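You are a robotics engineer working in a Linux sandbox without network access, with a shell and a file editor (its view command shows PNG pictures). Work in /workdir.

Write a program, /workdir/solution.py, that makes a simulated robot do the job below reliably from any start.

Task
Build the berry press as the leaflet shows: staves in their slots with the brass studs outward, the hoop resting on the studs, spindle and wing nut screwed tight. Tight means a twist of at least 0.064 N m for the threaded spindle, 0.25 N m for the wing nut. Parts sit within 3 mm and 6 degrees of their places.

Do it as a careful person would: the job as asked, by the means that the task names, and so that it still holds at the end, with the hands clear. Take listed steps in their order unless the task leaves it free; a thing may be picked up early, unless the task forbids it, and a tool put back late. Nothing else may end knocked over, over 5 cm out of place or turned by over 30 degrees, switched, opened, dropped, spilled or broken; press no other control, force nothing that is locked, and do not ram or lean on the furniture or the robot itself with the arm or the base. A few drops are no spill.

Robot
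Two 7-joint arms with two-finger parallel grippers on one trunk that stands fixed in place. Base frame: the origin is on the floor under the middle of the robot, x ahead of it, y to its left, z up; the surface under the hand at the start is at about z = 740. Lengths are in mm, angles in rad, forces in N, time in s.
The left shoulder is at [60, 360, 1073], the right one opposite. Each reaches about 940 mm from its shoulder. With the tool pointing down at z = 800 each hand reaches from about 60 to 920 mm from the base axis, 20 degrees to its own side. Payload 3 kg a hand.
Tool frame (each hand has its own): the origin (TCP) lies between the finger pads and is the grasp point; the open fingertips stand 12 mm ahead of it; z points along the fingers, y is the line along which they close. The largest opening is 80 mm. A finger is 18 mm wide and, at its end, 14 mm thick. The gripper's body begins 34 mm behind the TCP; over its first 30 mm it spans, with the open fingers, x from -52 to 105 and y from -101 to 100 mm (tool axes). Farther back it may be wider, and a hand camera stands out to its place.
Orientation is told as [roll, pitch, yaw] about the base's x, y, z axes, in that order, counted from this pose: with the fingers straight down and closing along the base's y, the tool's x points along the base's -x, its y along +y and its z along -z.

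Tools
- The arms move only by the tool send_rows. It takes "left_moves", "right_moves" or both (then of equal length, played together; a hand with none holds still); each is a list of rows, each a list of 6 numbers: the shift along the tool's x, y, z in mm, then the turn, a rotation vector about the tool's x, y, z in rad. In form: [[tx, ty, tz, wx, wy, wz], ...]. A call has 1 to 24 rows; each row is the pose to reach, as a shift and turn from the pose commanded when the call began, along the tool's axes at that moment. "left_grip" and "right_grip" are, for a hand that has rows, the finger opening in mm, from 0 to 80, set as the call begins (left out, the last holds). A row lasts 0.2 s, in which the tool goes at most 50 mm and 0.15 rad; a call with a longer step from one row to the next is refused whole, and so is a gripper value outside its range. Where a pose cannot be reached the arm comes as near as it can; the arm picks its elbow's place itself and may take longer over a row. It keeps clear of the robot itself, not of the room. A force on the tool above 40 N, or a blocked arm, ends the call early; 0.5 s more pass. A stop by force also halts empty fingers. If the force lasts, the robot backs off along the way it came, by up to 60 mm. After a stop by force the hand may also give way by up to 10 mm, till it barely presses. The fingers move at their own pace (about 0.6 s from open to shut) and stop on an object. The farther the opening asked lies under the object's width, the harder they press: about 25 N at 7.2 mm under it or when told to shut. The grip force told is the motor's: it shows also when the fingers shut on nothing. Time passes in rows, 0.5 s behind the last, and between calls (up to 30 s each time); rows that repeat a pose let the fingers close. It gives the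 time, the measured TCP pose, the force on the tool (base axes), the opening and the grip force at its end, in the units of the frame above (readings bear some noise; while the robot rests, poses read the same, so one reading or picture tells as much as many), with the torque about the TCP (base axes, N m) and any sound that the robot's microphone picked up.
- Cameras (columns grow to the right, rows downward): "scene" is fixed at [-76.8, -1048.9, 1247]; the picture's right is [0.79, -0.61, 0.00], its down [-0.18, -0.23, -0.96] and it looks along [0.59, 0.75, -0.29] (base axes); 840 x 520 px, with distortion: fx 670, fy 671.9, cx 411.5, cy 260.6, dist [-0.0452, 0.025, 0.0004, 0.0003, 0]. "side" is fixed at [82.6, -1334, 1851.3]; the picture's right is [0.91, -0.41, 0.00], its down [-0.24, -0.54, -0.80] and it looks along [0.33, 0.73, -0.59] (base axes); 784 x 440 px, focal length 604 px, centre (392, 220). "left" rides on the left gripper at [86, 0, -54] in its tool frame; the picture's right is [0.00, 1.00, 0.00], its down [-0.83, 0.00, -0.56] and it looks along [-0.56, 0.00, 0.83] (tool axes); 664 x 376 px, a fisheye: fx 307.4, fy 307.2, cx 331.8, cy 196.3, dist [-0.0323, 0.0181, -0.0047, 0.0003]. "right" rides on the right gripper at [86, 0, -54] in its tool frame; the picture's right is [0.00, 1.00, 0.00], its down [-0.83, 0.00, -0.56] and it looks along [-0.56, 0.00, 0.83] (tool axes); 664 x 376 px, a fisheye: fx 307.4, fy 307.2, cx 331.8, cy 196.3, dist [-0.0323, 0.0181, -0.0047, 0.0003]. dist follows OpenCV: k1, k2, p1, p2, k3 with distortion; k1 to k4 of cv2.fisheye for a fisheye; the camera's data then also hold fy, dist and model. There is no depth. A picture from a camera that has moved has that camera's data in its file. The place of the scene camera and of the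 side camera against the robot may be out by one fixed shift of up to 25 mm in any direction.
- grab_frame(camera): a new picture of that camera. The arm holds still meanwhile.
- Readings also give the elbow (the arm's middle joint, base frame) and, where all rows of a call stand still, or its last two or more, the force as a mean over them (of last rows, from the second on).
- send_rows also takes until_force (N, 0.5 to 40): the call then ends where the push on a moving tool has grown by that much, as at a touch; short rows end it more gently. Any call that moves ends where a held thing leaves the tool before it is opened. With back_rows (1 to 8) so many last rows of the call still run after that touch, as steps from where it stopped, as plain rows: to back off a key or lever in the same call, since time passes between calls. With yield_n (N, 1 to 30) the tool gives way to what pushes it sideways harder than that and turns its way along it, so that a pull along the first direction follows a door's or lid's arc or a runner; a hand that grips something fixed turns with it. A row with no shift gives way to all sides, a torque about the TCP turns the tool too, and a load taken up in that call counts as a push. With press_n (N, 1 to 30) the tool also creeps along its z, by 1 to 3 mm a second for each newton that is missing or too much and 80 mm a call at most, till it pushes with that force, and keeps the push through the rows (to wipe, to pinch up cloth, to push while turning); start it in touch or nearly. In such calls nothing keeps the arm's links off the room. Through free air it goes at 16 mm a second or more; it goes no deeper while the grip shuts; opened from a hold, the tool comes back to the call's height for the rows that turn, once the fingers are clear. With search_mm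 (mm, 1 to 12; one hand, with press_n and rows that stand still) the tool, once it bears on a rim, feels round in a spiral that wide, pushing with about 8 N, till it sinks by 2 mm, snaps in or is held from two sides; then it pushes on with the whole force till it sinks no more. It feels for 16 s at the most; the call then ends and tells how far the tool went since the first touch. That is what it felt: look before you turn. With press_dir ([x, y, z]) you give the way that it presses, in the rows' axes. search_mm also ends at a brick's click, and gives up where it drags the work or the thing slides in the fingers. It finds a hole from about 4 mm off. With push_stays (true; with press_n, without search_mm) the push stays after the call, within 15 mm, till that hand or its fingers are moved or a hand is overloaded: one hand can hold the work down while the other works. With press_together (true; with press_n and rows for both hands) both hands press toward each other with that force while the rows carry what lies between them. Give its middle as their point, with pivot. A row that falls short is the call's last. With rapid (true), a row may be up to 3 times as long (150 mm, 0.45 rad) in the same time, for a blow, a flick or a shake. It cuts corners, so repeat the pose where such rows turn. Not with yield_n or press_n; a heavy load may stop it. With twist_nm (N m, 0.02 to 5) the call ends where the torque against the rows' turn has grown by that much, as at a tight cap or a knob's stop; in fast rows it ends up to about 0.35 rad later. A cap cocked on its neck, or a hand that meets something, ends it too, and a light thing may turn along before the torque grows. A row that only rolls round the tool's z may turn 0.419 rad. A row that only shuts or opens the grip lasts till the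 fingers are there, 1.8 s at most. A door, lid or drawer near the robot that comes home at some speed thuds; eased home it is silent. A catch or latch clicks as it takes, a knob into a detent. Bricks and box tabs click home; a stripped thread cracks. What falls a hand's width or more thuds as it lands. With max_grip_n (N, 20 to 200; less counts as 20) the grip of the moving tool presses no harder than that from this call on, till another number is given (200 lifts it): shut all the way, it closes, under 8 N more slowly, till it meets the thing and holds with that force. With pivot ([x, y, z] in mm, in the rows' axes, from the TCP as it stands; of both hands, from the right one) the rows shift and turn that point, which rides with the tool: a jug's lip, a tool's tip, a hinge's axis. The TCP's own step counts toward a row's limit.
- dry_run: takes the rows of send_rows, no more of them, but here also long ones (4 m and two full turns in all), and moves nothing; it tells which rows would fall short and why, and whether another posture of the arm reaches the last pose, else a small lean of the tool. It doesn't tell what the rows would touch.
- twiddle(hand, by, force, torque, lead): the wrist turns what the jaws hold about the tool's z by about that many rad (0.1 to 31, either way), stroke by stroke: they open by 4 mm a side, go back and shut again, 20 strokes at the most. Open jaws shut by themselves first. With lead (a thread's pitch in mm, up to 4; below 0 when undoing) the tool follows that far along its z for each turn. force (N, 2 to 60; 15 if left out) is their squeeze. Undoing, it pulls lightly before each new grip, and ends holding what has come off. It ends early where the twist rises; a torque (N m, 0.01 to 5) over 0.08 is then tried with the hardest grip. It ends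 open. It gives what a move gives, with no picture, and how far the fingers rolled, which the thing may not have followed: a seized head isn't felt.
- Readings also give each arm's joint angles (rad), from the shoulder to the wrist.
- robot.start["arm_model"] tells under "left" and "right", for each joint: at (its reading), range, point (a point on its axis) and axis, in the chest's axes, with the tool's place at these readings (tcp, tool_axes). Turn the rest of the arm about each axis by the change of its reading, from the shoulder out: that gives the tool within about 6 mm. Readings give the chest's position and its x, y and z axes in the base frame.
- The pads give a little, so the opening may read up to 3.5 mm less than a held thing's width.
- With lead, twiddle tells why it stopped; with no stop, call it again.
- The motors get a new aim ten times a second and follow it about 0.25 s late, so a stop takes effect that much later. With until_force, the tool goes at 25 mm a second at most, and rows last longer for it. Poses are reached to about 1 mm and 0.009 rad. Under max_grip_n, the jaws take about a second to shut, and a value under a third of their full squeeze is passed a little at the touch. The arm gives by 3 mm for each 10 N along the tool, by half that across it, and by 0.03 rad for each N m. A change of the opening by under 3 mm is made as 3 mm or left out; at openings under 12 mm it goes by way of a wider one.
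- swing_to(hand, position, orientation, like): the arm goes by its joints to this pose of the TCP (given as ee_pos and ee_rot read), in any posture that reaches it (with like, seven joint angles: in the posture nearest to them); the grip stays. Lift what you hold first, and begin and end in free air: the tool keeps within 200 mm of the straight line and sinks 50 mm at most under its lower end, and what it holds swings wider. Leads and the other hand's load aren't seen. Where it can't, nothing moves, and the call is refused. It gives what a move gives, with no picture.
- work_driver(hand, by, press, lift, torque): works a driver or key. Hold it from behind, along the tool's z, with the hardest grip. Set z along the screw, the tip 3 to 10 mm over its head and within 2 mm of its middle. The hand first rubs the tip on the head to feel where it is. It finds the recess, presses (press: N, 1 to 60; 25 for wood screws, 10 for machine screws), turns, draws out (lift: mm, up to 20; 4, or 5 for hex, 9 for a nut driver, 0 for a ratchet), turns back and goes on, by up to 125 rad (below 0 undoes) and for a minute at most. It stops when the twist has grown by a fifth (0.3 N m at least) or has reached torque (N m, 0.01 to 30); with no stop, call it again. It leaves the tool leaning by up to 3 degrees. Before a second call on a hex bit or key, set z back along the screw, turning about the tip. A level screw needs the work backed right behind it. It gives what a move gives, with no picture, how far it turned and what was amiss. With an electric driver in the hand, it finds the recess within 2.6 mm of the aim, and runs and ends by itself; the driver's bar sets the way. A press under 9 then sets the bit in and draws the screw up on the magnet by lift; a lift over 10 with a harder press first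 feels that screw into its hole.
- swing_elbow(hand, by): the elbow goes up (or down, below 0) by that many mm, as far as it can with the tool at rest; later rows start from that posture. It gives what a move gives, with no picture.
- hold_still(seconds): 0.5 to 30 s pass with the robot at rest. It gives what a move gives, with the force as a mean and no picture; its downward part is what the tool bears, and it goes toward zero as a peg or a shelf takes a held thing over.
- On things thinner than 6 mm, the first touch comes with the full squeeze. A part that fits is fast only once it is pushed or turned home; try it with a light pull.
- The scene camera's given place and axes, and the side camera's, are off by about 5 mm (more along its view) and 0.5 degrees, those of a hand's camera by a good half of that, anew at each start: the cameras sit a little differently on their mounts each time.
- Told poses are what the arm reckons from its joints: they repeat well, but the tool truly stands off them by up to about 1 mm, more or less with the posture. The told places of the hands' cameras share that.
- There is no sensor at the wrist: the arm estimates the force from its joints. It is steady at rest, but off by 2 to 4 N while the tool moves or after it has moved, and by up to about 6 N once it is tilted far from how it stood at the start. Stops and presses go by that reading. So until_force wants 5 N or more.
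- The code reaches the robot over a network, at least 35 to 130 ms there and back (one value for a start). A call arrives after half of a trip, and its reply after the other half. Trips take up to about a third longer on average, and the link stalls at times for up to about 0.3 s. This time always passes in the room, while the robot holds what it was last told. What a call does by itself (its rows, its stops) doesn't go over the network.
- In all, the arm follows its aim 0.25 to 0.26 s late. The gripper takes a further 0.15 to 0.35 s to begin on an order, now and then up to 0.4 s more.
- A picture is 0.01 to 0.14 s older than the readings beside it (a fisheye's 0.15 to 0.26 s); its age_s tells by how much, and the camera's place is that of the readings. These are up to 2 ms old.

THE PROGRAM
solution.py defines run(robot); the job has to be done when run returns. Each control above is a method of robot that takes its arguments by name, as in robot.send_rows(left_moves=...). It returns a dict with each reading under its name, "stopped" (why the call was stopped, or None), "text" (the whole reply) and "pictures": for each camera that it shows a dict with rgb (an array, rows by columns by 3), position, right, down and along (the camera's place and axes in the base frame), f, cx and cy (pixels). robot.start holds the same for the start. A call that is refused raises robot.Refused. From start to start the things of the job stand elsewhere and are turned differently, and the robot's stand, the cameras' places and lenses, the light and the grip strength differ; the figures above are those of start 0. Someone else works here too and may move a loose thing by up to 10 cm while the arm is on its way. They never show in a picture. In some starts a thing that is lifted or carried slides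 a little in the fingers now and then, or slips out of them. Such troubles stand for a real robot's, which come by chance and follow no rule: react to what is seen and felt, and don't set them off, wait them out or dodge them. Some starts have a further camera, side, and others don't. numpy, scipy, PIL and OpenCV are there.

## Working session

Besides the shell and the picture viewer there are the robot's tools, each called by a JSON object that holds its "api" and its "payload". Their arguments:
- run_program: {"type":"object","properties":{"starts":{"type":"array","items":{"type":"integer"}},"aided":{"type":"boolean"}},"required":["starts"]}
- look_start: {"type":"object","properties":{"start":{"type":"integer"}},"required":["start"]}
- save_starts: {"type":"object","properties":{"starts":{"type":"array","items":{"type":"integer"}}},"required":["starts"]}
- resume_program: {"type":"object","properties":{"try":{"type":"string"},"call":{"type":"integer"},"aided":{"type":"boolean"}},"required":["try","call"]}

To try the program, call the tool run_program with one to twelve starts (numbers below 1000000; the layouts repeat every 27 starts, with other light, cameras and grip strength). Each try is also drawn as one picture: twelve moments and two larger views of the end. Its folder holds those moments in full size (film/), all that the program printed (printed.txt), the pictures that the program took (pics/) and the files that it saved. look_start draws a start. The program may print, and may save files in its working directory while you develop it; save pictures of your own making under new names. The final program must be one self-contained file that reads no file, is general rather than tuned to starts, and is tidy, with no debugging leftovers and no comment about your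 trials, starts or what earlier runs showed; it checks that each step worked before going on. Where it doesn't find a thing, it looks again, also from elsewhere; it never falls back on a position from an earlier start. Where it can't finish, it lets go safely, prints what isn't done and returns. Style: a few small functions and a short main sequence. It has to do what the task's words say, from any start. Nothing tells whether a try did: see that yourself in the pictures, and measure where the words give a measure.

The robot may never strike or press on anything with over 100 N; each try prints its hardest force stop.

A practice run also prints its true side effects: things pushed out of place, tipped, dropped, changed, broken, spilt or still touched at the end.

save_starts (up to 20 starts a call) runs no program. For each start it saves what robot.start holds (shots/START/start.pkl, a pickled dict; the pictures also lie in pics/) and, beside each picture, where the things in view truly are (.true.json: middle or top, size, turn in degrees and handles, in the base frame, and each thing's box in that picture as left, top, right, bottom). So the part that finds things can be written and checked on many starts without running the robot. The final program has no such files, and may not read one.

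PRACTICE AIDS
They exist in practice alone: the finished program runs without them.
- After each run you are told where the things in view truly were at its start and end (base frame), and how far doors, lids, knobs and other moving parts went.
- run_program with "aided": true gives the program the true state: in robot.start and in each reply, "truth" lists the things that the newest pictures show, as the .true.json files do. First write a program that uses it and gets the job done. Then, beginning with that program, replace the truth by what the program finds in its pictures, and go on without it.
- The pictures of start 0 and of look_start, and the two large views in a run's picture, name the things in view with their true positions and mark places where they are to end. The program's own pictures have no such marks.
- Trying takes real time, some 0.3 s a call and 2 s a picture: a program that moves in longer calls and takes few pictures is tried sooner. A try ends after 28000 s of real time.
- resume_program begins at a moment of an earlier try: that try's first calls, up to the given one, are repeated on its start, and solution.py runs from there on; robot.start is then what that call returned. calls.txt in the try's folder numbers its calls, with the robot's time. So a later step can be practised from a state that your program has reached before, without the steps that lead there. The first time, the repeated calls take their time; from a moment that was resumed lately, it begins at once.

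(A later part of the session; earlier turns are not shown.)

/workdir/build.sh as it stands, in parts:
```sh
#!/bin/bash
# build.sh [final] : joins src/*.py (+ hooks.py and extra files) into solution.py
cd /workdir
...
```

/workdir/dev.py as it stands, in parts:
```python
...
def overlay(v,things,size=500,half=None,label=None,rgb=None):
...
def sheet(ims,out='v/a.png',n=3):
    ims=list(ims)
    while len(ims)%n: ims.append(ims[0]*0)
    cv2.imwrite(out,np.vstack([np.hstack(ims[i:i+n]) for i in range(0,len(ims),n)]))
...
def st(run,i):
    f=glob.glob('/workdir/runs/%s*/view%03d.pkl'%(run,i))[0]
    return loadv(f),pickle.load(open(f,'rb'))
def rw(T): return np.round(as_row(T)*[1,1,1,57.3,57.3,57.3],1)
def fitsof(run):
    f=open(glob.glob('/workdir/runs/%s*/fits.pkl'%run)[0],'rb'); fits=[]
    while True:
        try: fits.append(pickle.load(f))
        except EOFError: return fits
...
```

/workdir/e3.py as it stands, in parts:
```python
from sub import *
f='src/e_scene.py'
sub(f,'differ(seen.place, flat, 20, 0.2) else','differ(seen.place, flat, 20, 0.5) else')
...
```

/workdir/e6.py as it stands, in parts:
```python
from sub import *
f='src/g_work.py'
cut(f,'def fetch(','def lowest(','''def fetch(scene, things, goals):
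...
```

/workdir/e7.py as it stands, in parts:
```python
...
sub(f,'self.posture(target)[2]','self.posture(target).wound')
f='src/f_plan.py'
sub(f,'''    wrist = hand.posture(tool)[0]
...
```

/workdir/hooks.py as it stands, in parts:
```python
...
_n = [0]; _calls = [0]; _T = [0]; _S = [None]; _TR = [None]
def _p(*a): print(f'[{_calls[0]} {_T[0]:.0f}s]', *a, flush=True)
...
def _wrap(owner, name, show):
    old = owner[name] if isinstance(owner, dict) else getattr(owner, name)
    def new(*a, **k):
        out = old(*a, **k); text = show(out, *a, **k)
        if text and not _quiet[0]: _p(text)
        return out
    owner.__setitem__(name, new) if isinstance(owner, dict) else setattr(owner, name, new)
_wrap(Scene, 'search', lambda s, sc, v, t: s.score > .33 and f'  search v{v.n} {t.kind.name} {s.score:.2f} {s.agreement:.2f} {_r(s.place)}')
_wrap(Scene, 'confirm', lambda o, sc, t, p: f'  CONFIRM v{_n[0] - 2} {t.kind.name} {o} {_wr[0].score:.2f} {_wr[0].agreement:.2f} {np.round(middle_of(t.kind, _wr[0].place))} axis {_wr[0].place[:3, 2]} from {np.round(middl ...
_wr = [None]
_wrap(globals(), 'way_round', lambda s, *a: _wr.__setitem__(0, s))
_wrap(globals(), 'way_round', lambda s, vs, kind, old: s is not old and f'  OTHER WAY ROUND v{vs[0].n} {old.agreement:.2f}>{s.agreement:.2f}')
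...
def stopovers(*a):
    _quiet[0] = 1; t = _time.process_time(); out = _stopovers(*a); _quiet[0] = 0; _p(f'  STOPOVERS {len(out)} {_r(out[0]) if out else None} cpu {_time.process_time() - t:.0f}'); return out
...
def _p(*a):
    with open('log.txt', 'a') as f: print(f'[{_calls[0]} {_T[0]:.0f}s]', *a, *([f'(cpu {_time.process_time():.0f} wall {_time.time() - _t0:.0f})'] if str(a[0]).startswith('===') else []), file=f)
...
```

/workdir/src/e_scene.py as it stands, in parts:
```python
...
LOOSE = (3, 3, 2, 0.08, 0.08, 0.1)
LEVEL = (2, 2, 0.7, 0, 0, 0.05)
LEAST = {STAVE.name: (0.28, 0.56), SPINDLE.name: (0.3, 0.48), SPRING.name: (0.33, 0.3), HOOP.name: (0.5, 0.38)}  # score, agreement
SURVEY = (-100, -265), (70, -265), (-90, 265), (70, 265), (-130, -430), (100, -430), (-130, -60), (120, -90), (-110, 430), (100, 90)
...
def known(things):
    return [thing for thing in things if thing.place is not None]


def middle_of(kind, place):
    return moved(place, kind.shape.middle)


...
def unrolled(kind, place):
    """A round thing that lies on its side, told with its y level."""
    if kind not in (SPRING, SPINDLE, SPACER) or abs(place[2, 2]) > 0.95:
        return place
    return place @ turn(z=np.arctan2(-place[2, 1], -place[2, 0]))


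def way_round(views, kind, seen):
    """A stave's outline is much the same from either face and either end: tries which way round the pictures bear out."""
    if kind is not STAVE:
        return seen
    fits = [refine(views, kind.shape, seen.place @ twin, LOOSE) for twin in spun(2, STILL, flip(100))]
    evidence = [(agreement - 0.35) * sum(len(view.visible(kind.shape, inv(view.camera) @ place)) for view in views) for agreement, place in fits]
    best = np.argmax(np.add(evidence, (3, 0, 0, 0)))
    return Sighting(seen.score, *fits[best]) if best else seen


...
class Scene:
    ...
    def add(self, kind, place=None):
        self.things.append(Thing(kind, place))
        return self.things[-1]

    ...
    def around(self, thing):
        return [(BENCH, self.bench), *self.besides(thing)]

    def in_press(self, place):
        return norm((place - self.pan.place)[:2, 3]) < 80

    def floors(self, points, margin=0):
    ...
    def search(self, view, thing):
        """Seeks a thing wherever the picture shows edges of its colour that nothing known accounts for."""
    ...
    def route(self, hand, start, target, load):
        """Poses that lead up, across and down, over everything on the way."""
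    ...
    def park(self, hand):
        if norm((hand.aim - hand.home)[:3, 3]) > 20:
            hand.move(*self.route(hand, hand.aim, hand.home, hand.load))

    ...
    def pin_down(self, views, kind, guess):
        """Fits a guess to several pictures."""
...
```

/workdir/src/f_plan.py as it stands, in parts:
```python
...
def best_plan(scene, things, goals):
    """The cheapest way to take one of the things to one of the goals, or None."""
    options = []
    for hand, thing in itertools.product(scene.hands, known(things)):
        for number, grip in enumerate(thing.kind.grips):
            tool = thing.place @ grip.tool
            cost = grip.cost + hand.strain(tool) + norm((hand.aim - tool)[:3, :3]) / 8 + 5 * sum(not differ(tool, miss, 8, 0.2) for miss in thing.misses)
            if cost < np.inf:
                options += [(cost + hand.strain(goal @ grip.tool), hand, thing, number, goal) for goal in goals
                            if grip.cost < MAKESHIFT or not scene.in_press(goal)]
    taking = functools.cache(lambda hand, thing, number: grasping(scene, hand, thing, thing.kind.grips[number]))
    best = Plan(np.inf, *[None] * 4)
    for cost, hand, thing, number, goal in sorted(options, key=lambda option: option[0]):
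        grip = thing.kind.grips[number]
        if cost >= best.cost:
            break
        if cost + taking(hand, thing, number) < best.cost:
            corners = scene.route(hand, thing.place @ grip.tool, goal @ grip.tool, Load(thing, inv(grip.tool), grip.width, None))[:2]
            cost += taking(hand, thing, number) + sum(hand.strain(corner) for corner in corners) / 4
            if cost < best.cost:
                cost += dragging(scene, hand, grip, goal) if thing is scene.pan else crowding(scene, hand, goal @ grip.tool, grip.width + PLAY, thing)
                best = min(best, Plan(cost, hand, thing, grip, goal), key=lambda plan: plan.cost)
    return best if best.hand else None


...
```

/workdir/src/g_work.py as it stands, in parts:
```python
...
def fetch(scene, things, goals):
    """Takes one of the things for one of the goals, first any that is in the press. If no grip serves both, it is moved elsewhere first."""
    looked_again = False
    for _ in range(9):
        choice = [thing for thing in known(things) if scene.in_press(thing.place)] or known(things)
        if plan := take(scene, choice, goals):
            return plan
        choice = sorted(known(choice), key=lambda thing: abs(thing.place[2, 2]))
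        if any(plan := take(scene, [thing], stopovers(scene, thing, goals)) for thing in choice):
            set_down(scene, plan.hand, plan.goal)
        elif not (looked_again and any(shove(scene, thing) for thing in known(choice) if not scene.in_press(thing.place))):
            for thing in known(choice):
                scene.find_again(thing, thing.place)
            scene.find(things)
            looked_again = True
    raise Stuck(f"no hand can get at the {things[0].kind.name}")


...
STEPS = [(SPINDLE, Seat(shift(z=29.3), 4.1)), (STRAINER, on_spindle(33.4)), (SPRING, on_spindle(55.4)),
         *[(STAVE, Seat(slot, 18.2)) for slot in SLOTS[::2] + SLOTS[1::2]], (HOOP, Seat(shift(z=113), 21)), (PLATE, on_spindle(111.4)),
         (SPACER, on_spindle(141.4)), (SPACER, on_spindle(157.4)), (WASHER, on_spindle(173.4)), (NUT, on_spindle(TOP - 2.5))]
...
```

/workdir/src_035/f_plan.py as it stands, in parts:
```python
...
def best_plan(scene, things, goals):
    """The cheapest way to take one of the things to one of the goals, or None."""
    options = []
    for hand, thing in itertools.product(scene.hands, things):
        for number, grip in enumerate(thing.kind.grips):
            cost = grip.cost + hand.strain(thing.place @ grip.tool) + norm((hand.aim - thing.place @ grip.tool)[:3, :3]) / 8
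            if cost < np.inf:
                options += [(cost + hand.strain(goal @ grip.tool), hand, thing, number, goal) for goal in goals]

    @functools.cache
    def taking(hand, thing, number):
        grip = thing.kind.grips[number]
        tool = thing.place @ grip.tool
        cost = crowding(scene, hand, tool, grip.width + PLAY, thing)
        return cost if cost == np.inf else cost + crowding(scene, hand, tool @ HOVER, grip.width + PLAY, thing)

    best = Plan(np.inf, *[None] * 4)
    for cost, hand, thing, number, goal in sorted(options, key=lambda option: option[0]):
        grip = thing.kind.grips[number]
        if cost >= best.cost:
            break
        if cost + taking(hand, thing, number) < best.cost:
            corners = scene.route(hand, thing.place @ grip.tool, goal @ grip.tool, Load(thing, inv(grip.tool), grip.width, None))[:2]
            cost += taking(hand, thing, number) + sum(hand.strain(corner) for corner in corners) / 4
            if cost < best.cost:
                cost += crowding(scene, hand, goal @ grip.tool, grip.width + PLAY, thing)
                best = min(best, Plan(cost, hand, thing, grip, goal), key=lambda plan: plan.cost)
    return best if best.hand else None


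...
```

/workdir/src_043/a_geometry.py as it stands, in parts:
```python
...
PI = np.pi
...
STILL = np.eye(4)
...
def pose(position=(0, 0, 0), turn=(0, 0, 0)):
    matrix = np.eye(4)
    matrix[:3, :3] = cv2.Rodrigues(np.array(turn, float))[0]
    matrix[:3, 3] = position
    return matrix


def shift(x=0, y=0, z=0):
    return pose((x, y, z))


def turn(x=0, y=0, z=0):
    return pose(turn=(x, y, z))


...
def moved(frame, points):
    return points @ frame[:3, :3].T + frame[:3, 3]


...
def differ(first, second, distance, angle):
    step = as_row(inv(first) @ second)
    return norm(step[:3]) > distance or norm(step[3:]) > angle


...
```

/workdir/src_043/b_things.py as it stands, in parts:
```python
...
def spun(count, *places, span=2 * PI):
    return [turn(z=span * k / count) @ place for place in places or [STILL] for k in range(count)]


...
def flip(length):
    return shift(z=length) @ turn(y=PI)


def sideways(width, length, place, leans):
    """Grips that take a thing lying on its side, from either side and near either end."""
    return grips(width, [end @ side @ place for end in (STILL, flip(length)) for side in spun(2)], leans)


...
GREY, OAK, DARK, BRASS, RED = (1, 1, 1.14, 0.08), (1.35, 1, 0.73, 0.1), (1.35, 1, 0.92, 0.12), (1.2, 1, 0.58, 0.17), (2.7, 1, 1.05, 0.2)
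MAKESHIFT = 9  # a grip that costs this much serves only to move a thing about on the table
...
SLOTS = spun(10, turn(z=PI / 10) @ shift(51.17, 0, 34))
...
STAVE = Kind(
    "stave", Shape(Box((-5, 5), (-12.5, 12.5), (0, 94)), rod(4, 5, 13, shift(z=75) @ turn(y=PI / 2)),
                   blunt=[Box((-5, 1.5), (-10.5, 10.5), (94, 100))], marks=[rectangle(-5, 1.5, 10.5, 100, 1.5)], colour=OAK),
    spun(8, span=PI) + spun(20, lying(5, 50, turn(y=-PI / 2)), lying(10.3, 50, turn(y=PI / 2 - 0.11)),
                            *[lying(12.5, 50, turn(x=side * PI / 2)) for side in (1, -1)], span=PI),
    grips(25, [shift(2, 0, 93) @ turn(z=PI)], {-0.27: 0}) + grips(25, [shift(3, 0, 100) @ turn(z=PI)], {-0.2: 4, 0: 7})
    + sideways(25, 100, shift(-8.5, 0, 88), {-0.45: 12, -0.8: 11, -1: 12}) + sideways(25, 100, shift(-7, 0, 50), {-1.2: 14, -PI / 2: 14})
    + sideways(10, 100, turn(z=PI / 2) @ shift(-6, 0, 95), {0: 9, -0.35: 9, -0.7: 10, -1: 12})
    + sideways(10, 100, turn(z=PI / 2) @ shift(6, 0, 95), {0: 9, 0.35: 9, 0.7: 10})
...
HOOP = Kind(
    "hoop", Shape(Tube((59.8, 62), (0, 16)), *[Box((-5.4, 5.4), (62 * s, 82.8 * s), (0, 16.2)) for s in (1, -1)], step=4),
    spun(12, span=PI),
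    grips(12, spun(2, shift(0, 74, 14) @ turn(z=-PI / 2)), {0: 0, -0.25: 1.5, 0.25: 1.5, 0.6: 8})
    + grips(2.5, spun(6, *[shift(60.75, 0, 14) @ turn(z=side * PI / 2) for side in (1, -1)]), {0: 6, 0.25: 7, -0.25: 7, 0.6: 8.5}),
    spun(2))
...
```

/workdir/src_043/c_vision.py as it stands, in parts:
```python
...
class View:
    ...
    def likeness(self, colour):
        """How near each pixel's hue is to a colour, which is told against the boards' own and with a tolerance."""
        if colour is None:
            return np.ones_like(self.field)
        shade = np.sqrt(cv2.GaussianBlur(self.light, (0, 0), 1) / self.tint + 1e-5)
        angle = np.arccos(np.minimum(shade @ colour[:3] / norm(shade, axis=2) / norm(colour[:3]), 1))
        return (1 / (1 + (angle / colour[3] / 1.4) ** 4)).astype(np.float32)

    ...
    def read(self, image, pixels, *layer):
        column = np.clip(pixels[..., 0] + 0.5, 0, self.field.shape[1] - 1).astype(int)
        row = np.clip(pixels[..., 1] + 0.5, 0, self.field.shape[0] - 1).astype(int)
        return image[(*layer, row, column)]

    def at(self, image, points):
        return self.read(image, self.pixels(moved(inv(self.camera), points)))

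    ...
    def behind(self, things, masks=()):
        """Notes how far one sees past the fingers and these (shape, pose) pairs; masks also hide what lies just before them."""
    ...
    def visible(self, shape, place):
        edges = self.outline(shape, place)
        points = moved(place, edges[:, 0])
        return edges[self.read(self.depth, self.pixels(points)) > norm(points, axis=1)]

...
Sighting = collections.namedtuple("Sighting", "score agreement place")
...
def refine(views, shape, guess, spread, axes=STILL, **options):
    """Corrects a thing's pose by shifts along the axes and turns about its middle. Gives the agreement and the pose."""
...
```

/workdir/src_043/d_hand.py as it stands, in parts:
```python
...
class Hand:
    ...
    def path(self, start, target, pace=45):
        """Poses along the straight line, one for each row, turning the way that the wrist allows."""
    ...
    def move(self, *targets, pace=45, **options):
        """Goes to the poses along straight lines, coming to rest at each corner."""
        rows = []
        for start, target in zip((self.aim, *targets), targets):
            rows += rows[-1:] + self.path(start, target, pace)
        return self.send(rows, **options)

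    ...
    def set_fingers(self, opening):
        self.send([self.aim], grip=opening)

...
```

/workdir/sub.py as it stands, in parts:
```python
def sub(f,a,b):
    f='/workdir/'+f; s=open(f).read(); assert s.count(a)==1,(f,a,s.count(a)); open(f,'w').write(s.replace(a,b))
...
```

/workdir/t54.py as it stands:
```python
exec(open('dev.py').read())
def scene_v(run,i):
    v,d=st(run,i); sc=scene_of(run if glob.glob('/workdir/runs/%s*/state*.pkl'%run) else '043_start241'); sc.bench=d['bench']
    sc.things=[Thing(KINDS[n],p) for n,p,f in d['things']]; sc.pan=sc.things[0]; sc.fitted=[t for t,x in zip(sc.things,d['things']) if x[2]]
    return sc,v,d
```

View /workdir/v/a.png

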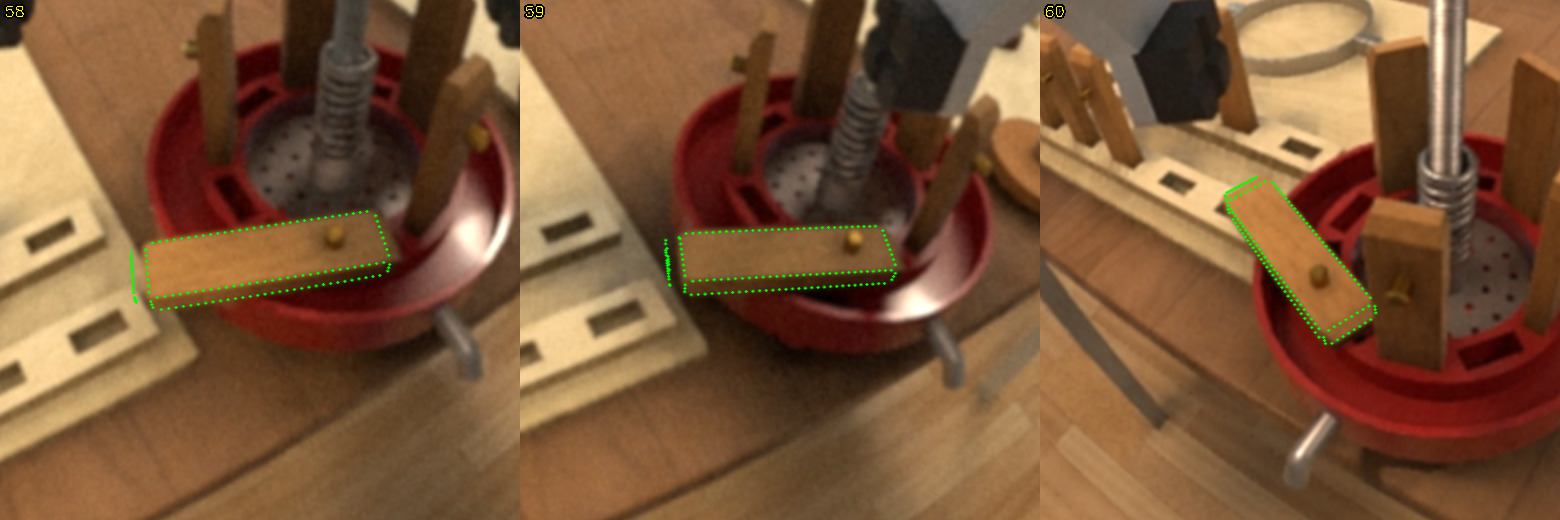

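```bash
cd /workdir && cat > t79.py <<'EOF'
import glob,re,os
n=0
for f in sorted(glob.glob('runs/03[2-9]_*/log.txt')+glob.glob('runs/04[034]*/log.txt')):
    run=f.split('/')[1]; L=open(f).read().split('\n'); part=None; fail='Not finished' in open(f.replace('log','printed')).read()
    for k,l in enumerate(L):
        if '===' in l: part=l.split('=== ')[1].split(' (')[0]
        if 'left the tool' in l:
            pos=re.search(r'tool (\[.*?\])',l)[1]
            nxt=next((x for x in L[k+1:k+7] if re.search('CONFIRM|INSPECT.*True',x)),'')
            print(run[:3]+'_'+run[9:],'FAIL' if fail else 'ok  ',part[:6],re.sub(r'\.\d','',pos),re.sub(r' +',' ',re.sub(r'\[\d+ \d+s\]|CONFIRM v\d+','',nxt)).split(' from')[0][:75])
EOF
python3 t79.py
```

```text
034_114 FAIL hoop [807, 304, 960] 
034_121 FAIL pressu [713, -132, 938] 
034_121 FAIL wing n [559, -305, 881] 
034_134 FAIL spindl [863, -511, 1013] 
035_135 ok   stave [604, 312, 1003] 
035_135 ok   wing n [574, -328, 917] 
035_146 FAIL spindl [669, -103, 1018] 
035_151 FAIL spring [918, -302, 1021] 
035_151 FAIL stave [616, 161, 973] Traceback (most recent call last):
  File "/workdir/t79.py", line 10, in <module>
    print(run[:3]+'_'+run[9:],'FAIL' if fail else 'ok  ',part[:6],re.sub(r'\.\d','',pos),re.sub(r' +',' ',re.sub(r'\[\d+ \d+s\]|CONFIRM v\d+','',nxt)).split(' from')[0][:75])
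                                                         ~~~~^^^^
TypeError: 'NoneType' object is not subscriptable
```

```bash
cd /workdir && sed -i "s/pos=re.search(r'tool (\\\\\[.\*?\\\\\])',l)\[1\]/pos=re.search(r'(\\\\[[-\\\\d., ]+\\\\])',l.split('tool')[1])[1]/" t79.py && python3 t79.py
```

```text
034_114 FAIL hoop [807, 304, 960] 
034_121 FAIL pressu [713, -132, 938] 
034_121 FAIL wing n [559, -305, 881] 
034_134 FAIL spindl [863, -511, 1013] 
035_135 ok   stave [604, 312, 1003] 
035_135 ok   wing n [574, -328, 917] 
035_146 FAIL spindl [669, -103, 1018] 
035_151 FAIL spring [918, -302, 1021] 
035_151 FAIL stave [616, 161, 973] Traceback (most recent call last):
  File "/workdir/t79.py", line 10, in <module>
    print(run[:3]+'_'+run[9:],'FAIL' if fail else 'ok  ',part[:6],re.sub(r'\.\d','',pos),re.sub(r' +',' ',re.sub(r'\[\d+ \d+s\]|CONFIRM v\d+','',nxt)).split(' from')[0][:75])
                                                         ~~~~^^^^
TypeError: 'NoneType' object is not subscriptable
```

```bash
cd /workdir && cat > t79.py <<'EOF'
import glob,re,os
for f in sorted(glob.glob('runs/03[2-9]_*/log.txt')+glob.glob('runs/04[034]*/log.txt')):
    run=f.split('/')[1]; L=open(f).read().split('\n'); part=None; fail='Not finished' in open(f.replace('log','printed')).read()
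    for k,l in enumerate(L):
        if '===' in l: part=l.split('=== ')[1].split(' (')[0]
        if 'left the tool' in l:
            pos=re.search(r'(\[[-\d.]+, [-\d.]+, [-\d.]+\])',l); pos=pos[1] if pos else ''
            nxt=next((x for x in L[k+1:k+7] if re.search('CONFIRM|INSPECT.*True',x)),'')
            print(run[:3]+'_'+run[9:],'FAIL' if fail else 'ok  ',part[:6],re.sub(r'\.\d','',pos),re.sub(r' +',' ',re.sub(r'\[\d+ \d+s\]|CONFIRM v\d+','',nxt)).split(' from')[0][:75])
EOF
python3 t79.py
```

```text
034_114 FAIL hoop [807, 304, 960] 
034_121 FAIL pressu [713, -132, 938] 
034_121 FAIL wing n [559, -305, 881] 
034_134 FAIL spindl [863, -511, 1013] 
035_135 ok   stave [604, 312, 1003] 
035_135 ok   wing n [574, -328, 917] 
035_146 FAIL spindl [669, -103, 1018] 
035_151 FAIL spring [918, -302, 1021] 
035_151 FAIL stave [616, 161, 973] Traceback (most recent call last):
  File "/workdir/t79.py", line 9, in <module>
    print(run[:3]+'_'+run[9:],'FAIL' if fail else 'ok  ',part[:6],re.sub(r'\.\d','',pos),re.sub(r' +',' ',re.sub(r'\[\d+ \d+s\]|CONFIRM v\d+','',nxt)).split(' from')[0][:75])
                                                         ~~~~^^^^
TypeError: 'NoneType' object is not subscriptable
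```

```bash
cd /workdir && sed -i "s/part=None/part='pan'/" t79.py && python3 t79.py | tail -n +10
```

```text
037_207 ok   pan [613, 262, 907] 
037_213 ok   pan [661, -516, 859] 
038_225 ok   spindl [850, -413, 1014] 
039_223 FAIL stave [688, 112, 963]  stave True 0.56 0.74 [687. 112. 801.] axis [0. 0. 1.]
039_223 FAIL stave [690, 268, 1003]  stave True 0.60 0.73 [717. 268. 802.] axis [ 0.61 -0.01 0.79]
040_218 ok   stave [613, 228, 963]  stave True 0.63 0.74 [665. 275. 773.] axis [ 0.92 0.39 -0.01]
040_224 ok   strain [896, -312, 964]  strainer disc True 0.69 0.77 [ 899. -314. 760.] axis [-0. -0. 1.]
040_224 ok   spacer [838, -435, 922]  spacer True 0.77 0.87 [ 838. -435. 759.] axis [ 0.02 -0.01 1. ]
040_224 ok   wing n [628, -293, 888]  wing nut True 0.62 0.82 [ 635. -296. 763.] axis [0.03 0.03 1. ]
040_231 FAIL strain [901, -203, 913]  strainer disc True 0.64 0.69 [ 897. -204. 760.] axis [ 0.21 -0.01 0.98]
040_236 FAIL stave [673, 355, 970]  stave True 0.62 0.77 [760. 300. 758.] axis [ 0.79 -0.6 0.11]
040_240 FAIL spindl [686, -194, 1016]  spindle False 0.45 0.53 [ 763. -200. 752.] axis [0.13 0.99 0.1 ]
043_223 FAIL stave [689, 111, 1038]  stave True 0.56 0.75 [678. 112. 799.] axis [-0.2 -0. 0.98]
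043_240 ok   strain [844, -340, 964]  strainer disc True 0.72 0.85 [ 845. -340. 761.] axis [-0. 0. 1.]
043_242 ok   hoop [796, 186, 959]  hoop True 0.68 0.66 [798. 113. 757.] axis [ 0. -0. 1.]
043_243 ok   spacer [747, -182, 905]  spacer True 0.58 0.72 [ 746. -170. 756.] axis [0. 0.33 0.94]
043_244 ok   spring [619, -240, 904]  spring True 0.36 0.40 [ 630. -248. 778.] axis [0. 0. 1.]
043_244 ok   pressu [701, -132, 926]  pressure plate True 0.74 0.92 [ 702. -135. 765.] axis [0. 0. 1.]
043_244 ok   spacer [709, -79, 957]  spacer True 0.75 0.86 [ 744. -132. 758.] axis [ 0. -0. 1.]
044_252 FAIL stave [602, 30, 1038]  stave True 0.47 0.67 [595. 36. 791.] axis [ 0.38 0.93 -0.01]
044_252 FAIL stave [723, 145, 983]  stave True 0.65 0.73 [722. 84. 764.] axis [-0.04 -1. -0. ]
044_256 ok   spindl [627, 51, 974]  INSPECT v19 True 0.96/0.81
044_256 ok   stave [675, 419, 1036]  stave True 0.62 0.76 [674. 435. 801.] axis [-0.01 0.4 0.92]
044_257 FAIL stave [605, 48, 1038]  stave False 0.41 0.37 [546. 128. 749.] axis [ 0.06 0.95 -0.32]
044_259 ok   spindl [846, -359, 1018]  spindle True 0.40 0.44 [ 854. -355. 832.] axis [-0.21 0.01 0.98]
044_259 ok   strain [829, -174, 964]  strainer disc True 0.73 0.87 [ 832. -179. 761.] axis [-0. -0. 1.]
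044_260 ok   stave [706, 279, 1038]  stave True 0.33 0.73 [688. 280. 777.] axis [ 0.74 -0.03 -0.68]
```

```bash
cd /workdir && f() { awk -F'[][ ]' -v a=$2 -v b=$3 '$2>=a && $2<=b' runs/044_start$1/log.txt | sed -E 's/ +/ /g; s/^\[([0-9]+) [0-9]+s\]/\1/' | cut -c1-${4:-150}; }; echo 255; f 255 165 210; echo 259; f 259 200 290 | grep -v "steer\|hold\|lowest"; echo 260; f 260 455 520 | grep -v "steer\|lowest"
```

```text
255
166 follow v31 stave True 0.73 [617.1 211.7 751.7] tilt 0 d [ 1.6 -0.5 1.9 0. 0. -0.2]
169 took, opening 24.3 off [ 0. 0. -0.1 0. 0.1 0. ]
173 hold v32 0.74/0.54/0.75 d [-0.6 0. 0.2] [ 0.1 -0.5 0. ]
177 hold v33 0.67/0.53/0.67 d [-1. 0. -0.1] [ 0. -0.9 -0. ]
177 lowest 0.0 of 18.2
181 steer miss [-0.1 0. -0.01] rot [-0.1 0.1 -0.2]
185 hold v34 0.68/0.51/0.66 d [ 0.1 -0.2 -0.2] [ 0.2 -0.1 -0.1]
185 lowered True height 1.6
189 INSPECT v35 True 0.99/0.76
189 === stave (cpu 68 wall 728)
189 plan stave NONE
189 STOPOVERS 2 [ 719.7 130.2 739.8 -0. -0. -180. ] cpu 6
189 plan stave left cost 2.9 at [619. 263. 750.] lean 0.27>0.27 wound 1.2>1.3
194 follow v36 stave True 0.76 [617. 263.5 751. ] tilt 0 d [ 1.6 -0.3 1.2 0. 0. 0.7]
197 took, opening 24.3 off [ 0. 0. -0.7 0. -0.1 0. ]
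201 hold v37 0.65/0.50/0.65 d [-1.5 -0.6 0.6] [ 0.5 -1.2 -0.1]
204 ! send l F touch [719.0, 130.4, 833.4] [-1.0, -0.7, 3.0] 24.3 
206 SET DOWN [ 719.7 130.2 739.8 -0. -0. -180. ]
206 plan stave right cost 2.5 at [720. 131. 741.] lean 0.27>0.27 wound -1.6>0.4
259
202 follow v39 spring True 0.44 [ 908.5 -302. 749.3] tilt 90 d [ 1. -0.9 -0.2 -0.7 0. 0. ]
202 plan spring NONE
202 STOPOVERS 0 None cpu 0
202 plan spring NONE
215 CONFIRM v40 spring True 0.50 0.63 [ 936. -301. 751.] axis [ 1. -0.02 0. ] from [ 937. -302. 749.]
215 plan spring right cost 11.4 at [ 908. -301. 751.] lean 0.52>1.05 wound 2.0>1.1
220 follow v43 spring True 0.39 [ 908.5 -302.2 749.4] tilt 90 d [ 2. -1.5 0.3 -1.9 0. 0. ]
220 plan spring NONE
220 STOPOVERS 0 None cpu 0
220 plan spring NONE
220 PUSH ways 11 [[-0.0, -60.0, 0.0], [-15.0, 26.0, 0.0]] cpu 1
238 CONFIRM v44 spring True 0.46 0.74 [ 938. -310. 750.] axis [ 1. 0.01 -0. ] from [ 936. -362. 749.]
238 PUSHED True [ 938. -310. 750.]
238 plan spring right cost 12.3 at [ 910. -310. 750.] lean 0.52>1.05 wound 2.1>1.1
243 follow v47 spring True 0.34 [ 910.9 -310.7 749.4] tilt 90 d [ 1. -0.7 0.5 0.1 -0. 0. ]
243 plan spring NONE
243 STOPOVERS 0 None cpu 0
243 plan spring NONE
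243 PUSH ways 8 [[-15.0, 26.0, 0.0], [-0.0, -90.0, 0.0]] cpu 1
261 CONFIRM v48 spring True 0.49 0.72 [ 925. -289. 750.] axis [ 1. 0.01 -0. ] from [ 924. -284. 749.]
261 PUSHED True [ 925. -289. 750.]
261 plan spring right cost 10.5 at [ 897. -290. 750.] lean 0.52>1.05 wound 2.0>1.1
266 follow v51 spring True 0.34 [ 891.2 -289.7 750.7] tilt 90 d [-0.4 0.1 -5.5 0.2 -0. 0. ]
269 took, opening 20.6 off [-0.3 -0. 0.2 -0. 0.2 -0. ]
282 lowered True height 20.2
286 INSPECT v54 True 0.97/0.68
286 === stave (cpu 115 wall 910)
286 plan stave left cost 3.0 at [679. 367. 749.] lean 0.27>0.27 wound 0.9>1.9
260
455 hold v86 0.72/0.57/0.72 d [ 0.8 0.1 -0. ] [-0. 0.6 -0. ]
455 lowered True height 12.0
459 INSPECT v87 True 0.80/0.85
459 === stave (cpu 241 wall 1690)
459 plan stave NONE
459 STOPOVERS 3 [584.3 408.1 744.1 3.1 83.7 -3.5] cpu 20
459 plan stave left cost 13.5 at [648. 281. 815.] lean 0.20>0.68 wound -2.1>1.2
463 follow v88 stave True 0.50 [648.6 282.7 816.1] tilt 133 d [-0.5 2.2 -0.3 0.7 -1.8 -1. ]
466 took, opening 25.0 off [ 1.1 -0. -1.2 -0. 0.3 -0. ]
471 hold v89 0.16/0.16/0.65 d [ 11.6 0.3 -14.1] [ 0.1 -12.2 -0.1]
473 ! send l F touch [669.3, 420.3, 754.5] [-1.1, 1.7, -0.9] 25.0 
475 ! send l [671.2, 421.8, 757.0] [-0.3, 0.4, -0.8] 39.0 {'left hand out of reach, approached as far as the arm can': 'row 1 (row 1: the arm is stret
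475 SET DOWN [ 679.5 426.1 744.1 106.1 24.2 -118.5]
475 plan stave NONE
475 STOPOVERS 10 [675.6 443. 739. 0. 0. -1.8] cpu 1
475 plan stave left cost 14.6 at [680. 426. 762.] lean 0.46>1.00 wound -0.8>-1.3
480 follow v90 stave True 0.57/0.87 [687.4 432.8 755.5] tilt 96 d [ 5.7 -3.1 -9.9 -4.4 12.2 -5.3]
480 plan stave left cost 24.6 at [687. 433. 755.] lean 0.88>0.80 wound 0.2>-1.3
484 follow v91 stave True 0.55/0.83 [686.9 432.4 756.4] tilt 97 d [-1. 0. 0.6 -0.2 0.8 3.9]
486 ! send l F touch [608.4, 386.1, 764.8] [1.9, 1.6, 4.5] 39.0 
487 plan stave NONE
500 OTHER WAY ROUND v92 0.72>0.77
500 CONFIRM v92 stave True 0.69 0.77 [644. 408. 746.] axis [0.86 0.49 0.12] from [644. 408. 746.]
500 plan stave NONE
500 STOPOVERS 11 [634.3 404.3 739. 0. 0. -1.8] cpu 1
500 plan stave left cost 11.6 at [601. 383. 744.] lean 0.65>0.80 wound 1.2>-1.4
504 follow v95 stave True 0.86/0.91 [601. 383.9 744.2] tilt 84 d [-0.3 0.3 0.6 -0.1 0.7 -1.2]
507 took, opening 24.3 off [ 0.7 0. -0.1 0. -0.2 0. ]
511 hold v96 0.68/0.57/0.74 d [ 0.3 0.6 -1. ] [-0.2 0. 0.2]
514 ! send l F touch [635.1, 411.1, 828.7] [-0.5, -0.6, 1.7] 24.3 
516 SET DOWN [634.3 404.3 739. -0. -0. -91.8]
516 plan stave left cost 8.9 at [635. 404. 741.] lean 0.20>0.20 wound 2.6>1.1
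```

```bash
cd /workdir && cat > t80.py <<'EOF'
from t54 import *
run='044_start252'
sc,v,d=scene_v(run,61); t=[t for t in known(sc.things) if t.kind is STAVE and t not in sc.fitted and t.place[2,2]<.5][0]
V=[st(run,i)[0].behind(sc.around(t)) for i in (58,59,60)]; ims=[]
for name,tw in (('still',STILL),('f100',flip(100)),('f94',flip(94)),('s6',shift(z=6)),('s-6',shift(z=-6))):
    for k,w in enumerate(spun(2,tw)):
        a,p=refine(V,STAVE.shape,t.place@w,LOOSE); n=sum(len(v.visible(STAVE.shape,inv(v.camera)@p)) for v in V)
        stud=moved(p,np.array([[13,0,75.]])); print(name,k,'%.2f'%a,n,'ev %.0f'%((a-.35)*n),np.round(p[:3,3]),np.round(p[:3,0],2),'brass',[round(float(v.at(v.likeness(BRASS),stud)[0]),2) for v in V])
        if (name,k) in (('f100',0),('f94',0)): ims+=[overlay(v,[(STAVE.shape,p)],size=400,label=name) for v in V]
sheet(ims)
EOF
python3 t80.py
```

```text
still 0 0.67 402 ev 128 [577. -10. 796.] [-0.02 -0.01 -1.  ] brass [1.0, 0.99, 1.0]
still 1 0.60 480 ev 119 [577. -10. 795.] [ 0.01 -0.03  1.  ] brass [1.0, 0.97, 0.99]
f100 0 0.59 480 ev 115 [614.  82. 795.] [0.01 0.   1.  ] brass [1.0, 0.99, 1.0]
f100 1 0.63 414 ev 114 [613.  82. 796.] [-0.    0.02 -1.  ] brass [0.99, 0.98, 0.99]
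f94 0 0.69 478 ev 164 [612.  78. 796.] [0.02 0.   1.  ] brass [1.0, 1.0, 1.0]
f94 1 0.70 412 ev 144 [611.  79. 798.] [-0.    0.04 -1.  ] brass [0.98, 0.99, 1.0]
s6 0 0.60 408 ev 100 [579.  -5. 796.] [-0.01 -0.01 -1.  ] brass [0.99, 1.0, 0.99]
s6 1 0.53 467 ev 82 [579.  -5. 796.] [0.02 0.01 1.  ] brass [1.0, 0.97, 0.99]
s-6 0 0.68 418 ev 137 [576. -15. 794.] [ 0.    0.05 -1.  ] brass [1.0, 1.0, 1.0]
s-6 1 0.58 474 ev 110 [575. -15. 794.] [ 0.   -0.03  1.  ] brass [1.0, 0.98, 0.99]
```

View /workdir/v/a.png

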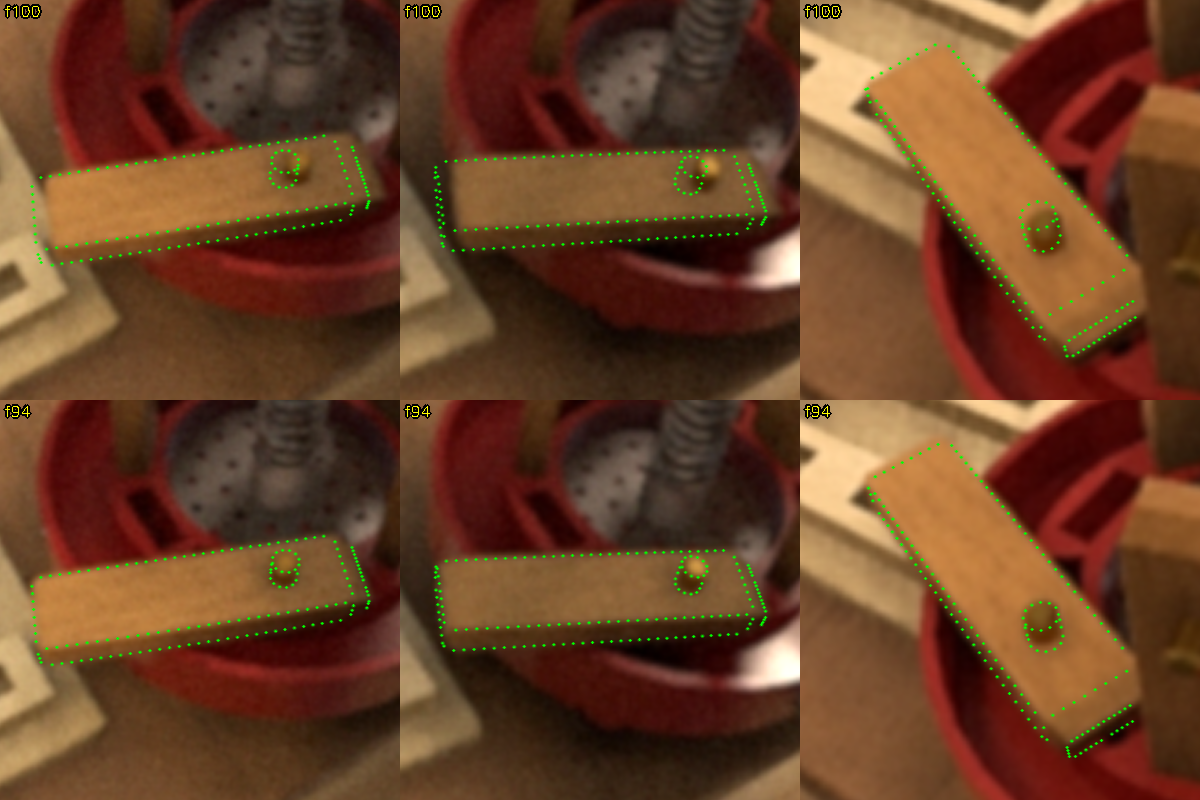

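```bash
cd /workdir && cat > /tmp/e.py <<'EOF'
import sys; sys.path.insert(0,'/workdir')
from sub import *
E='src/e_scene.py'; F='src/f_plan.py'; G='src/g_work.py'; B='src/b_things.py'
sub(E,"for twin in spun(2, STILL, flip(100))]","for twin in spun(2, STILL, flip(94), flip(100))]")
sub(E,"best = np.argmax(np.add(evidence, (3, 0, 0, 0)))","best = np.argmax([evidence[0] + 3, *evidence[1:]])")
sub(E,'''    def in_press(self, place):
        return norm((place - self.pan.place)[:2, 3]) < 80
''','''    def in_press(self, kind, place):
        return norm(middle_of(kind, place)[:2] - self.pan.place[:2, 3]) < 95
''')
sub(F,'''        for number, grip in enumerate(thing.kind.grips):
            tool = thing.place @ grip.tool
''','''        for_press = scene.in_press(thing.kind, goals[0])
        for number, grip in enumerate(thing.kind.grips):
            if for_press and grip.cost >= MAKESHIFT:
                continue
            tool = thing.place @ grip.tool
''')
sub(F,'''number, goal) for goal in goals
                            if grip.cost < MAKESHIFT or not scene.in_press(goal)]''','''number, goal) for goal in goals]''')
sub(F,"for hand, thing in itertools.product(scene.hands, known(things)):","for hand, thing in itertools.product(scene.hands, known(things) if goals else ()):")
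sub(G,"if scene.in_press(thing.place)] or known","if scene.in_press(thing.kind, thing.place)] or known")
sub(G,"if not scene.in_press(thing.place))):","if not scene.in_press(thing.kind, thing.place))):")
sub(B,'''    + sideways(10, 100, turn(z=PI / 2) @ shift(-6, 0, 95)''','''    + sideways(25, 100, shift(-6, 0, 99), {0: 15, -0.45: 14, -0.8: 14, -1.2: 15})
    + [grip for z in (70, 90) for grip in sideways(25, 100, shift(-11, 0, z), {-1.2: 16, -PI / 2: 16, -1.95: 16})]
    + sideways(10, 100, turn(z=PI / 2) @ shift(-6, 0, 95)''')
EOF
python3 /tmp/e.py; cat > t81.py <<'EOF'
from t54 import *
run='044_start258'; sc,v,d=scene_v(run,94); t=[t for t in sc.things if t.kind is HOOP][0]
P=[x.place for x in scene_v(run,100)[0].things if x.kind is HOOP and x.place is not None] or [x.place for x in scene_v(run,99)[0].things if x.kind is HOOP]
V=[st(run,i)[0].behind(sc.around(t)) for i in (94,95,96)]
s=sc.pin_down(V,HOOP,P[0] if norm(P[0][:2,3]-(769,156))<20 else pose((769,156,748))); print(s[:2],rw(s.place))
sheet([overlay(v,[(HOOP.shape,s.place)],size=520,label='%.2f'%refine([v],HOOP.shape,s.place,LEVEL)[0]) for v in V])
EOF
python3 t81.py; grep -n "hoop" runs/044_start258/log.txt | cut -c1-130
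```

```text
(np.float64(0.6239791195076155), np.float64(0.47521957153411515)) [767.8 156.1 747.9   0.    0.    0.4]
15:[55 116s]   search v14 hoop 0.62 0.57 [800.4 215.3 749.2   0.    0.    0.2]
183:[479 879s] === hoop (cpu 111 wall 1470)
184:[479 879s] plan hoop left cost 0.4 at [800. 215. 749.] lean 0.00>0.00 wound -0.5>-0.2
185:[483 885s]   follow v93 hoop False 0.19/0.25 [800.4 215.3 749.2] tilt 0 d [-0.  0.  0.  0.  0. -0.]
186:[495 898s]   CONFIRM v94 hoop False 0.62 0.37 [769. 156. 755.] axis [0. 0. 1.] from [800. 215. 757.]
187:[495 898s] plan hoop NONE
188:[509 958s]   search v99 hoop 0.69 0.54 [767.4 156.4 748.7   0.    0.   -0.3]
189:[509 958s] plan hoop left cost 0.4 at [767. 156. 749.] lean 0.00>0.00 wound -0.4>-0.2
190:[513 967s]   follow v100 hoop True 0.53/0.50 [768.1 155.3 749.2] tilt 0 d [ 0.8 -1.1  0.6  0.   0.  -0.5]
```

View /workdir/v/a.png

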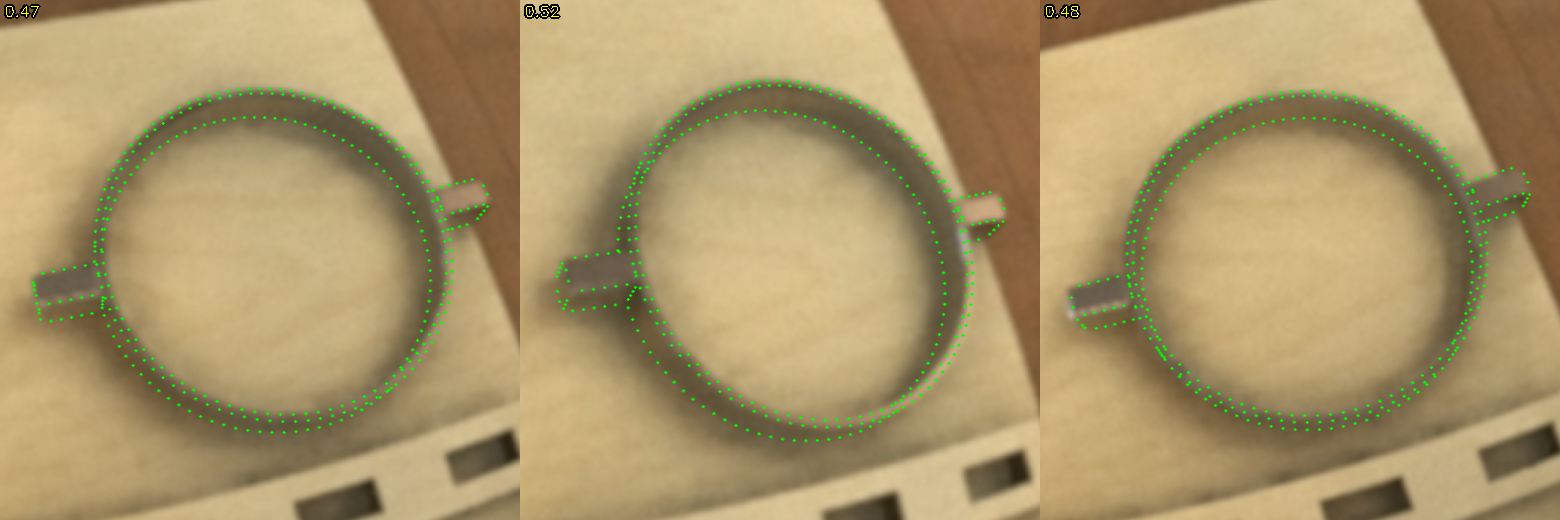

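```bash
cd /workdir && sed -i 's/HOOP.name: (0.5, 0.38)/HOOP.name: (0.53, 0.3)/' src/e_scene.py && cat > t82.py <<'EOF'
from t54 import *
import re
n=bad=0; worst=[]
for f in sorted(glob.glob('runs/044*/log.txt'))[int(sys.argv[1])::2]:
    run=f.split('/')[1]; F=fitsof(run); part=None
    if '252' in run: continue
    for l in open(f):
        if '===' in l: part=l.split('=== ')[1].split(' (')[0]
        m=re.search(r'follow v(\d+) stave True [\d./]+ \[.*?\] tilt 0',l) or part=='stave' and re.search(r'INSPECT v(\d+) True',l)
        if not m: continue
        i=int(m[1]); sc,v,d=scene_v(run,i); P=[x for x in F if x[0]==i and x[1]=='stave'][-1][2]
        t=min([t for t in known(sc.things) if t.kind is STAVE and t not in sc.fitted],key=lambda t:norm((t.place-P)[:3,3]))
        v.behind(sc.around(t)); fits=[refine([v],STAVE.shape,P@w,LOOSE) for w in spun(2,STILL,flip(94),flip(100))]
        ev=[(a-.35)*len(v.visible(STAVE.shape,inv(v.camera)@p)) for a,p in fits]; n+=1
        worst.append((round(ev[0]+3-max(ev[1:]),1),int(np.argmax(ev[1:]))+1,run[9:],i,'INSPECT' in l))
print(n,sorted(worst)[:6])
EOF
(python3 t82.py 0 & python3 t82.py 1; wait) | sed 's/np.float64//g'
```

```text
108 [((6.7), 3, '260', 57, False), ((6.7), 3, '260', 57, False), ((6.7), 3, '260', 57, False), ((6.7), 3, '260', 57, False), ((7.3), 1, '258', 67, True), ((10.8), 3, '256', 32, False)]
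125 [((1.6), 1, '255', 82, True), ((3.6), 1, '251', 87, True), ((6.7), 1, '257', 66, True), ((7.4), 1, '255', 57, True), ((10.7), 3, '255', 68, False), ((12.4), 2, '259', 103, False)]
```

```bash
cd /workdir && sed -i 's/evidence\[0\] + 3/evidence[0] + 5/' src/e_scene.py && cat > force2.py <<'EOF'
import random
_rnd = random.Random(); _left = [4]
_go = Scene.go
def _forced(sc, hand, target, grip=None):
    load = hand.load
    if load and load.thing.kind is STAVE and _left[0] and sc.in_press(STAVE, target @ load.hold) and norm((load.origin - sc.bench)[2, 3] - 10) < 3 and _rnd.random() < .45:
        _left[0] -= 1; sc.park(sc.hands[hand is sc.hands[0]])
        up, across, _ = sc.route(hand, hand.aim, target, load)
        hand.move(up); rows = hand.path(up, across, 10); far = _rnd.uniform(-25, 90)
        hand.move(min(rows, key=lambda row: abs(norm((row - across)[:2, 3]) - far)))
        if far < 0: hand.move(shift(z=far * 4) @ hand.aim)
        _p('  FORCED DROP', np.round((hand.tool @ load.hold - sc.pan.place)[:3, 3]), 'fitted', len(sc.fitted) - 3)
        hand.set_fingers(80); hand.set_fingers(0)
        return 'the held thing left the tool'
    return _go(sc, hand, target, grip)
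Scene.go = _forced
_run = run
def run(robot):
    _rnd.seed(int(robot.start['left_ee_pos'][0] * 10)); STEPS[:] = STEPS[:13]
    _run(robot)
EOF
python3 - <<'EOF'
import sys; sys.path.insert(0,'/workdir')
from sub import *
sub('hooks.py',"""f'  CONFIRM v{_n[0] - 2} {t.kind.name} {o} {_wr[0].score:.2f} {_wr[0].agreement:.2f} {np.round(middle_of(t.kind, _wr[0].place))} axis {_wr[0].place[:3, 2]} from {np.round(middle_of(t.kind, p))}')
_wr = [None]
_wrap(globals(), 'way_round', lambda s, *a: _wr.__setitem__(0, s))""","""(s := max(_wr[-2:], key=lambda s: (t.place is not None and not differ(unrolled(t.kind, s.place), t.place, .1, .01), s is _wr[-1]))) and f'  CONFIRM v{_n[0] - 2} {t.kind.name} {o} {s.score:.2f} {s.agreement:.2f} {np.round(middle_of(t.kind, s.place))} axis {s.place[:3, 2]} from {np.round(middle_of(t.kind, p))}')
_wr = []
_wrap(globals(), 'way_round', lambda s, *a: _wr.append(s))""")
EOF
./build.sh force2.py; cat > t83.py <<'EOF'
from t54 import *
run='044_start252'
sc,v,d=scene_v(run,61); t=[t for t in known(sc.things) if t.kind is STAVE and t not in sc.fitted and t.place[2,2]<.5][0]
V=[st(run,i)[0].behind(sc.around(t)) for i in (58,59,60)]
t.place=way_round(V,STAVE,Sighting(0,0,t.place)).place; print(rw(t.place),sc.in_press(STAVE,t.place),len(STAVE.grips))
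goals=[sc.pan.place@shift(z=14)@SLOTS[8]]
t0=time.time(); print(best_plan(sc,[t],goals)); S=stopovers(sc,t,goals); p=best_plan(sc,[t],S); print(len(S),p.cost,p.hand.side,p.grip.cost,rw(p.goal),np.round((t.place@p.grip.tool)[:3,2:],2),time.time()-t0)
EOF
python3 t83.py
```

```text
1574 solution.py
[611.7  78.4 795.8  53.  -77.2  52.2] True 99
None
Traceback (most recent call last):
  File "/workdir/t83.py", line 7, in <module>
    t0=time.time(); print(best_plan(sc,[t],goals)); S=stopovers(sc,t,goals); p=best_plan(sc,[t],S); print(len(S),p.cost,p.hand.side,p.grip.cost,rw(p.goal),np.round((t.place@p.grip.tool)[:3,2:],2),time.time()-t0)
                                                                                                                 ^^^^^^
AttributeError: 'NoneType' object has no attribute 'cost'
```

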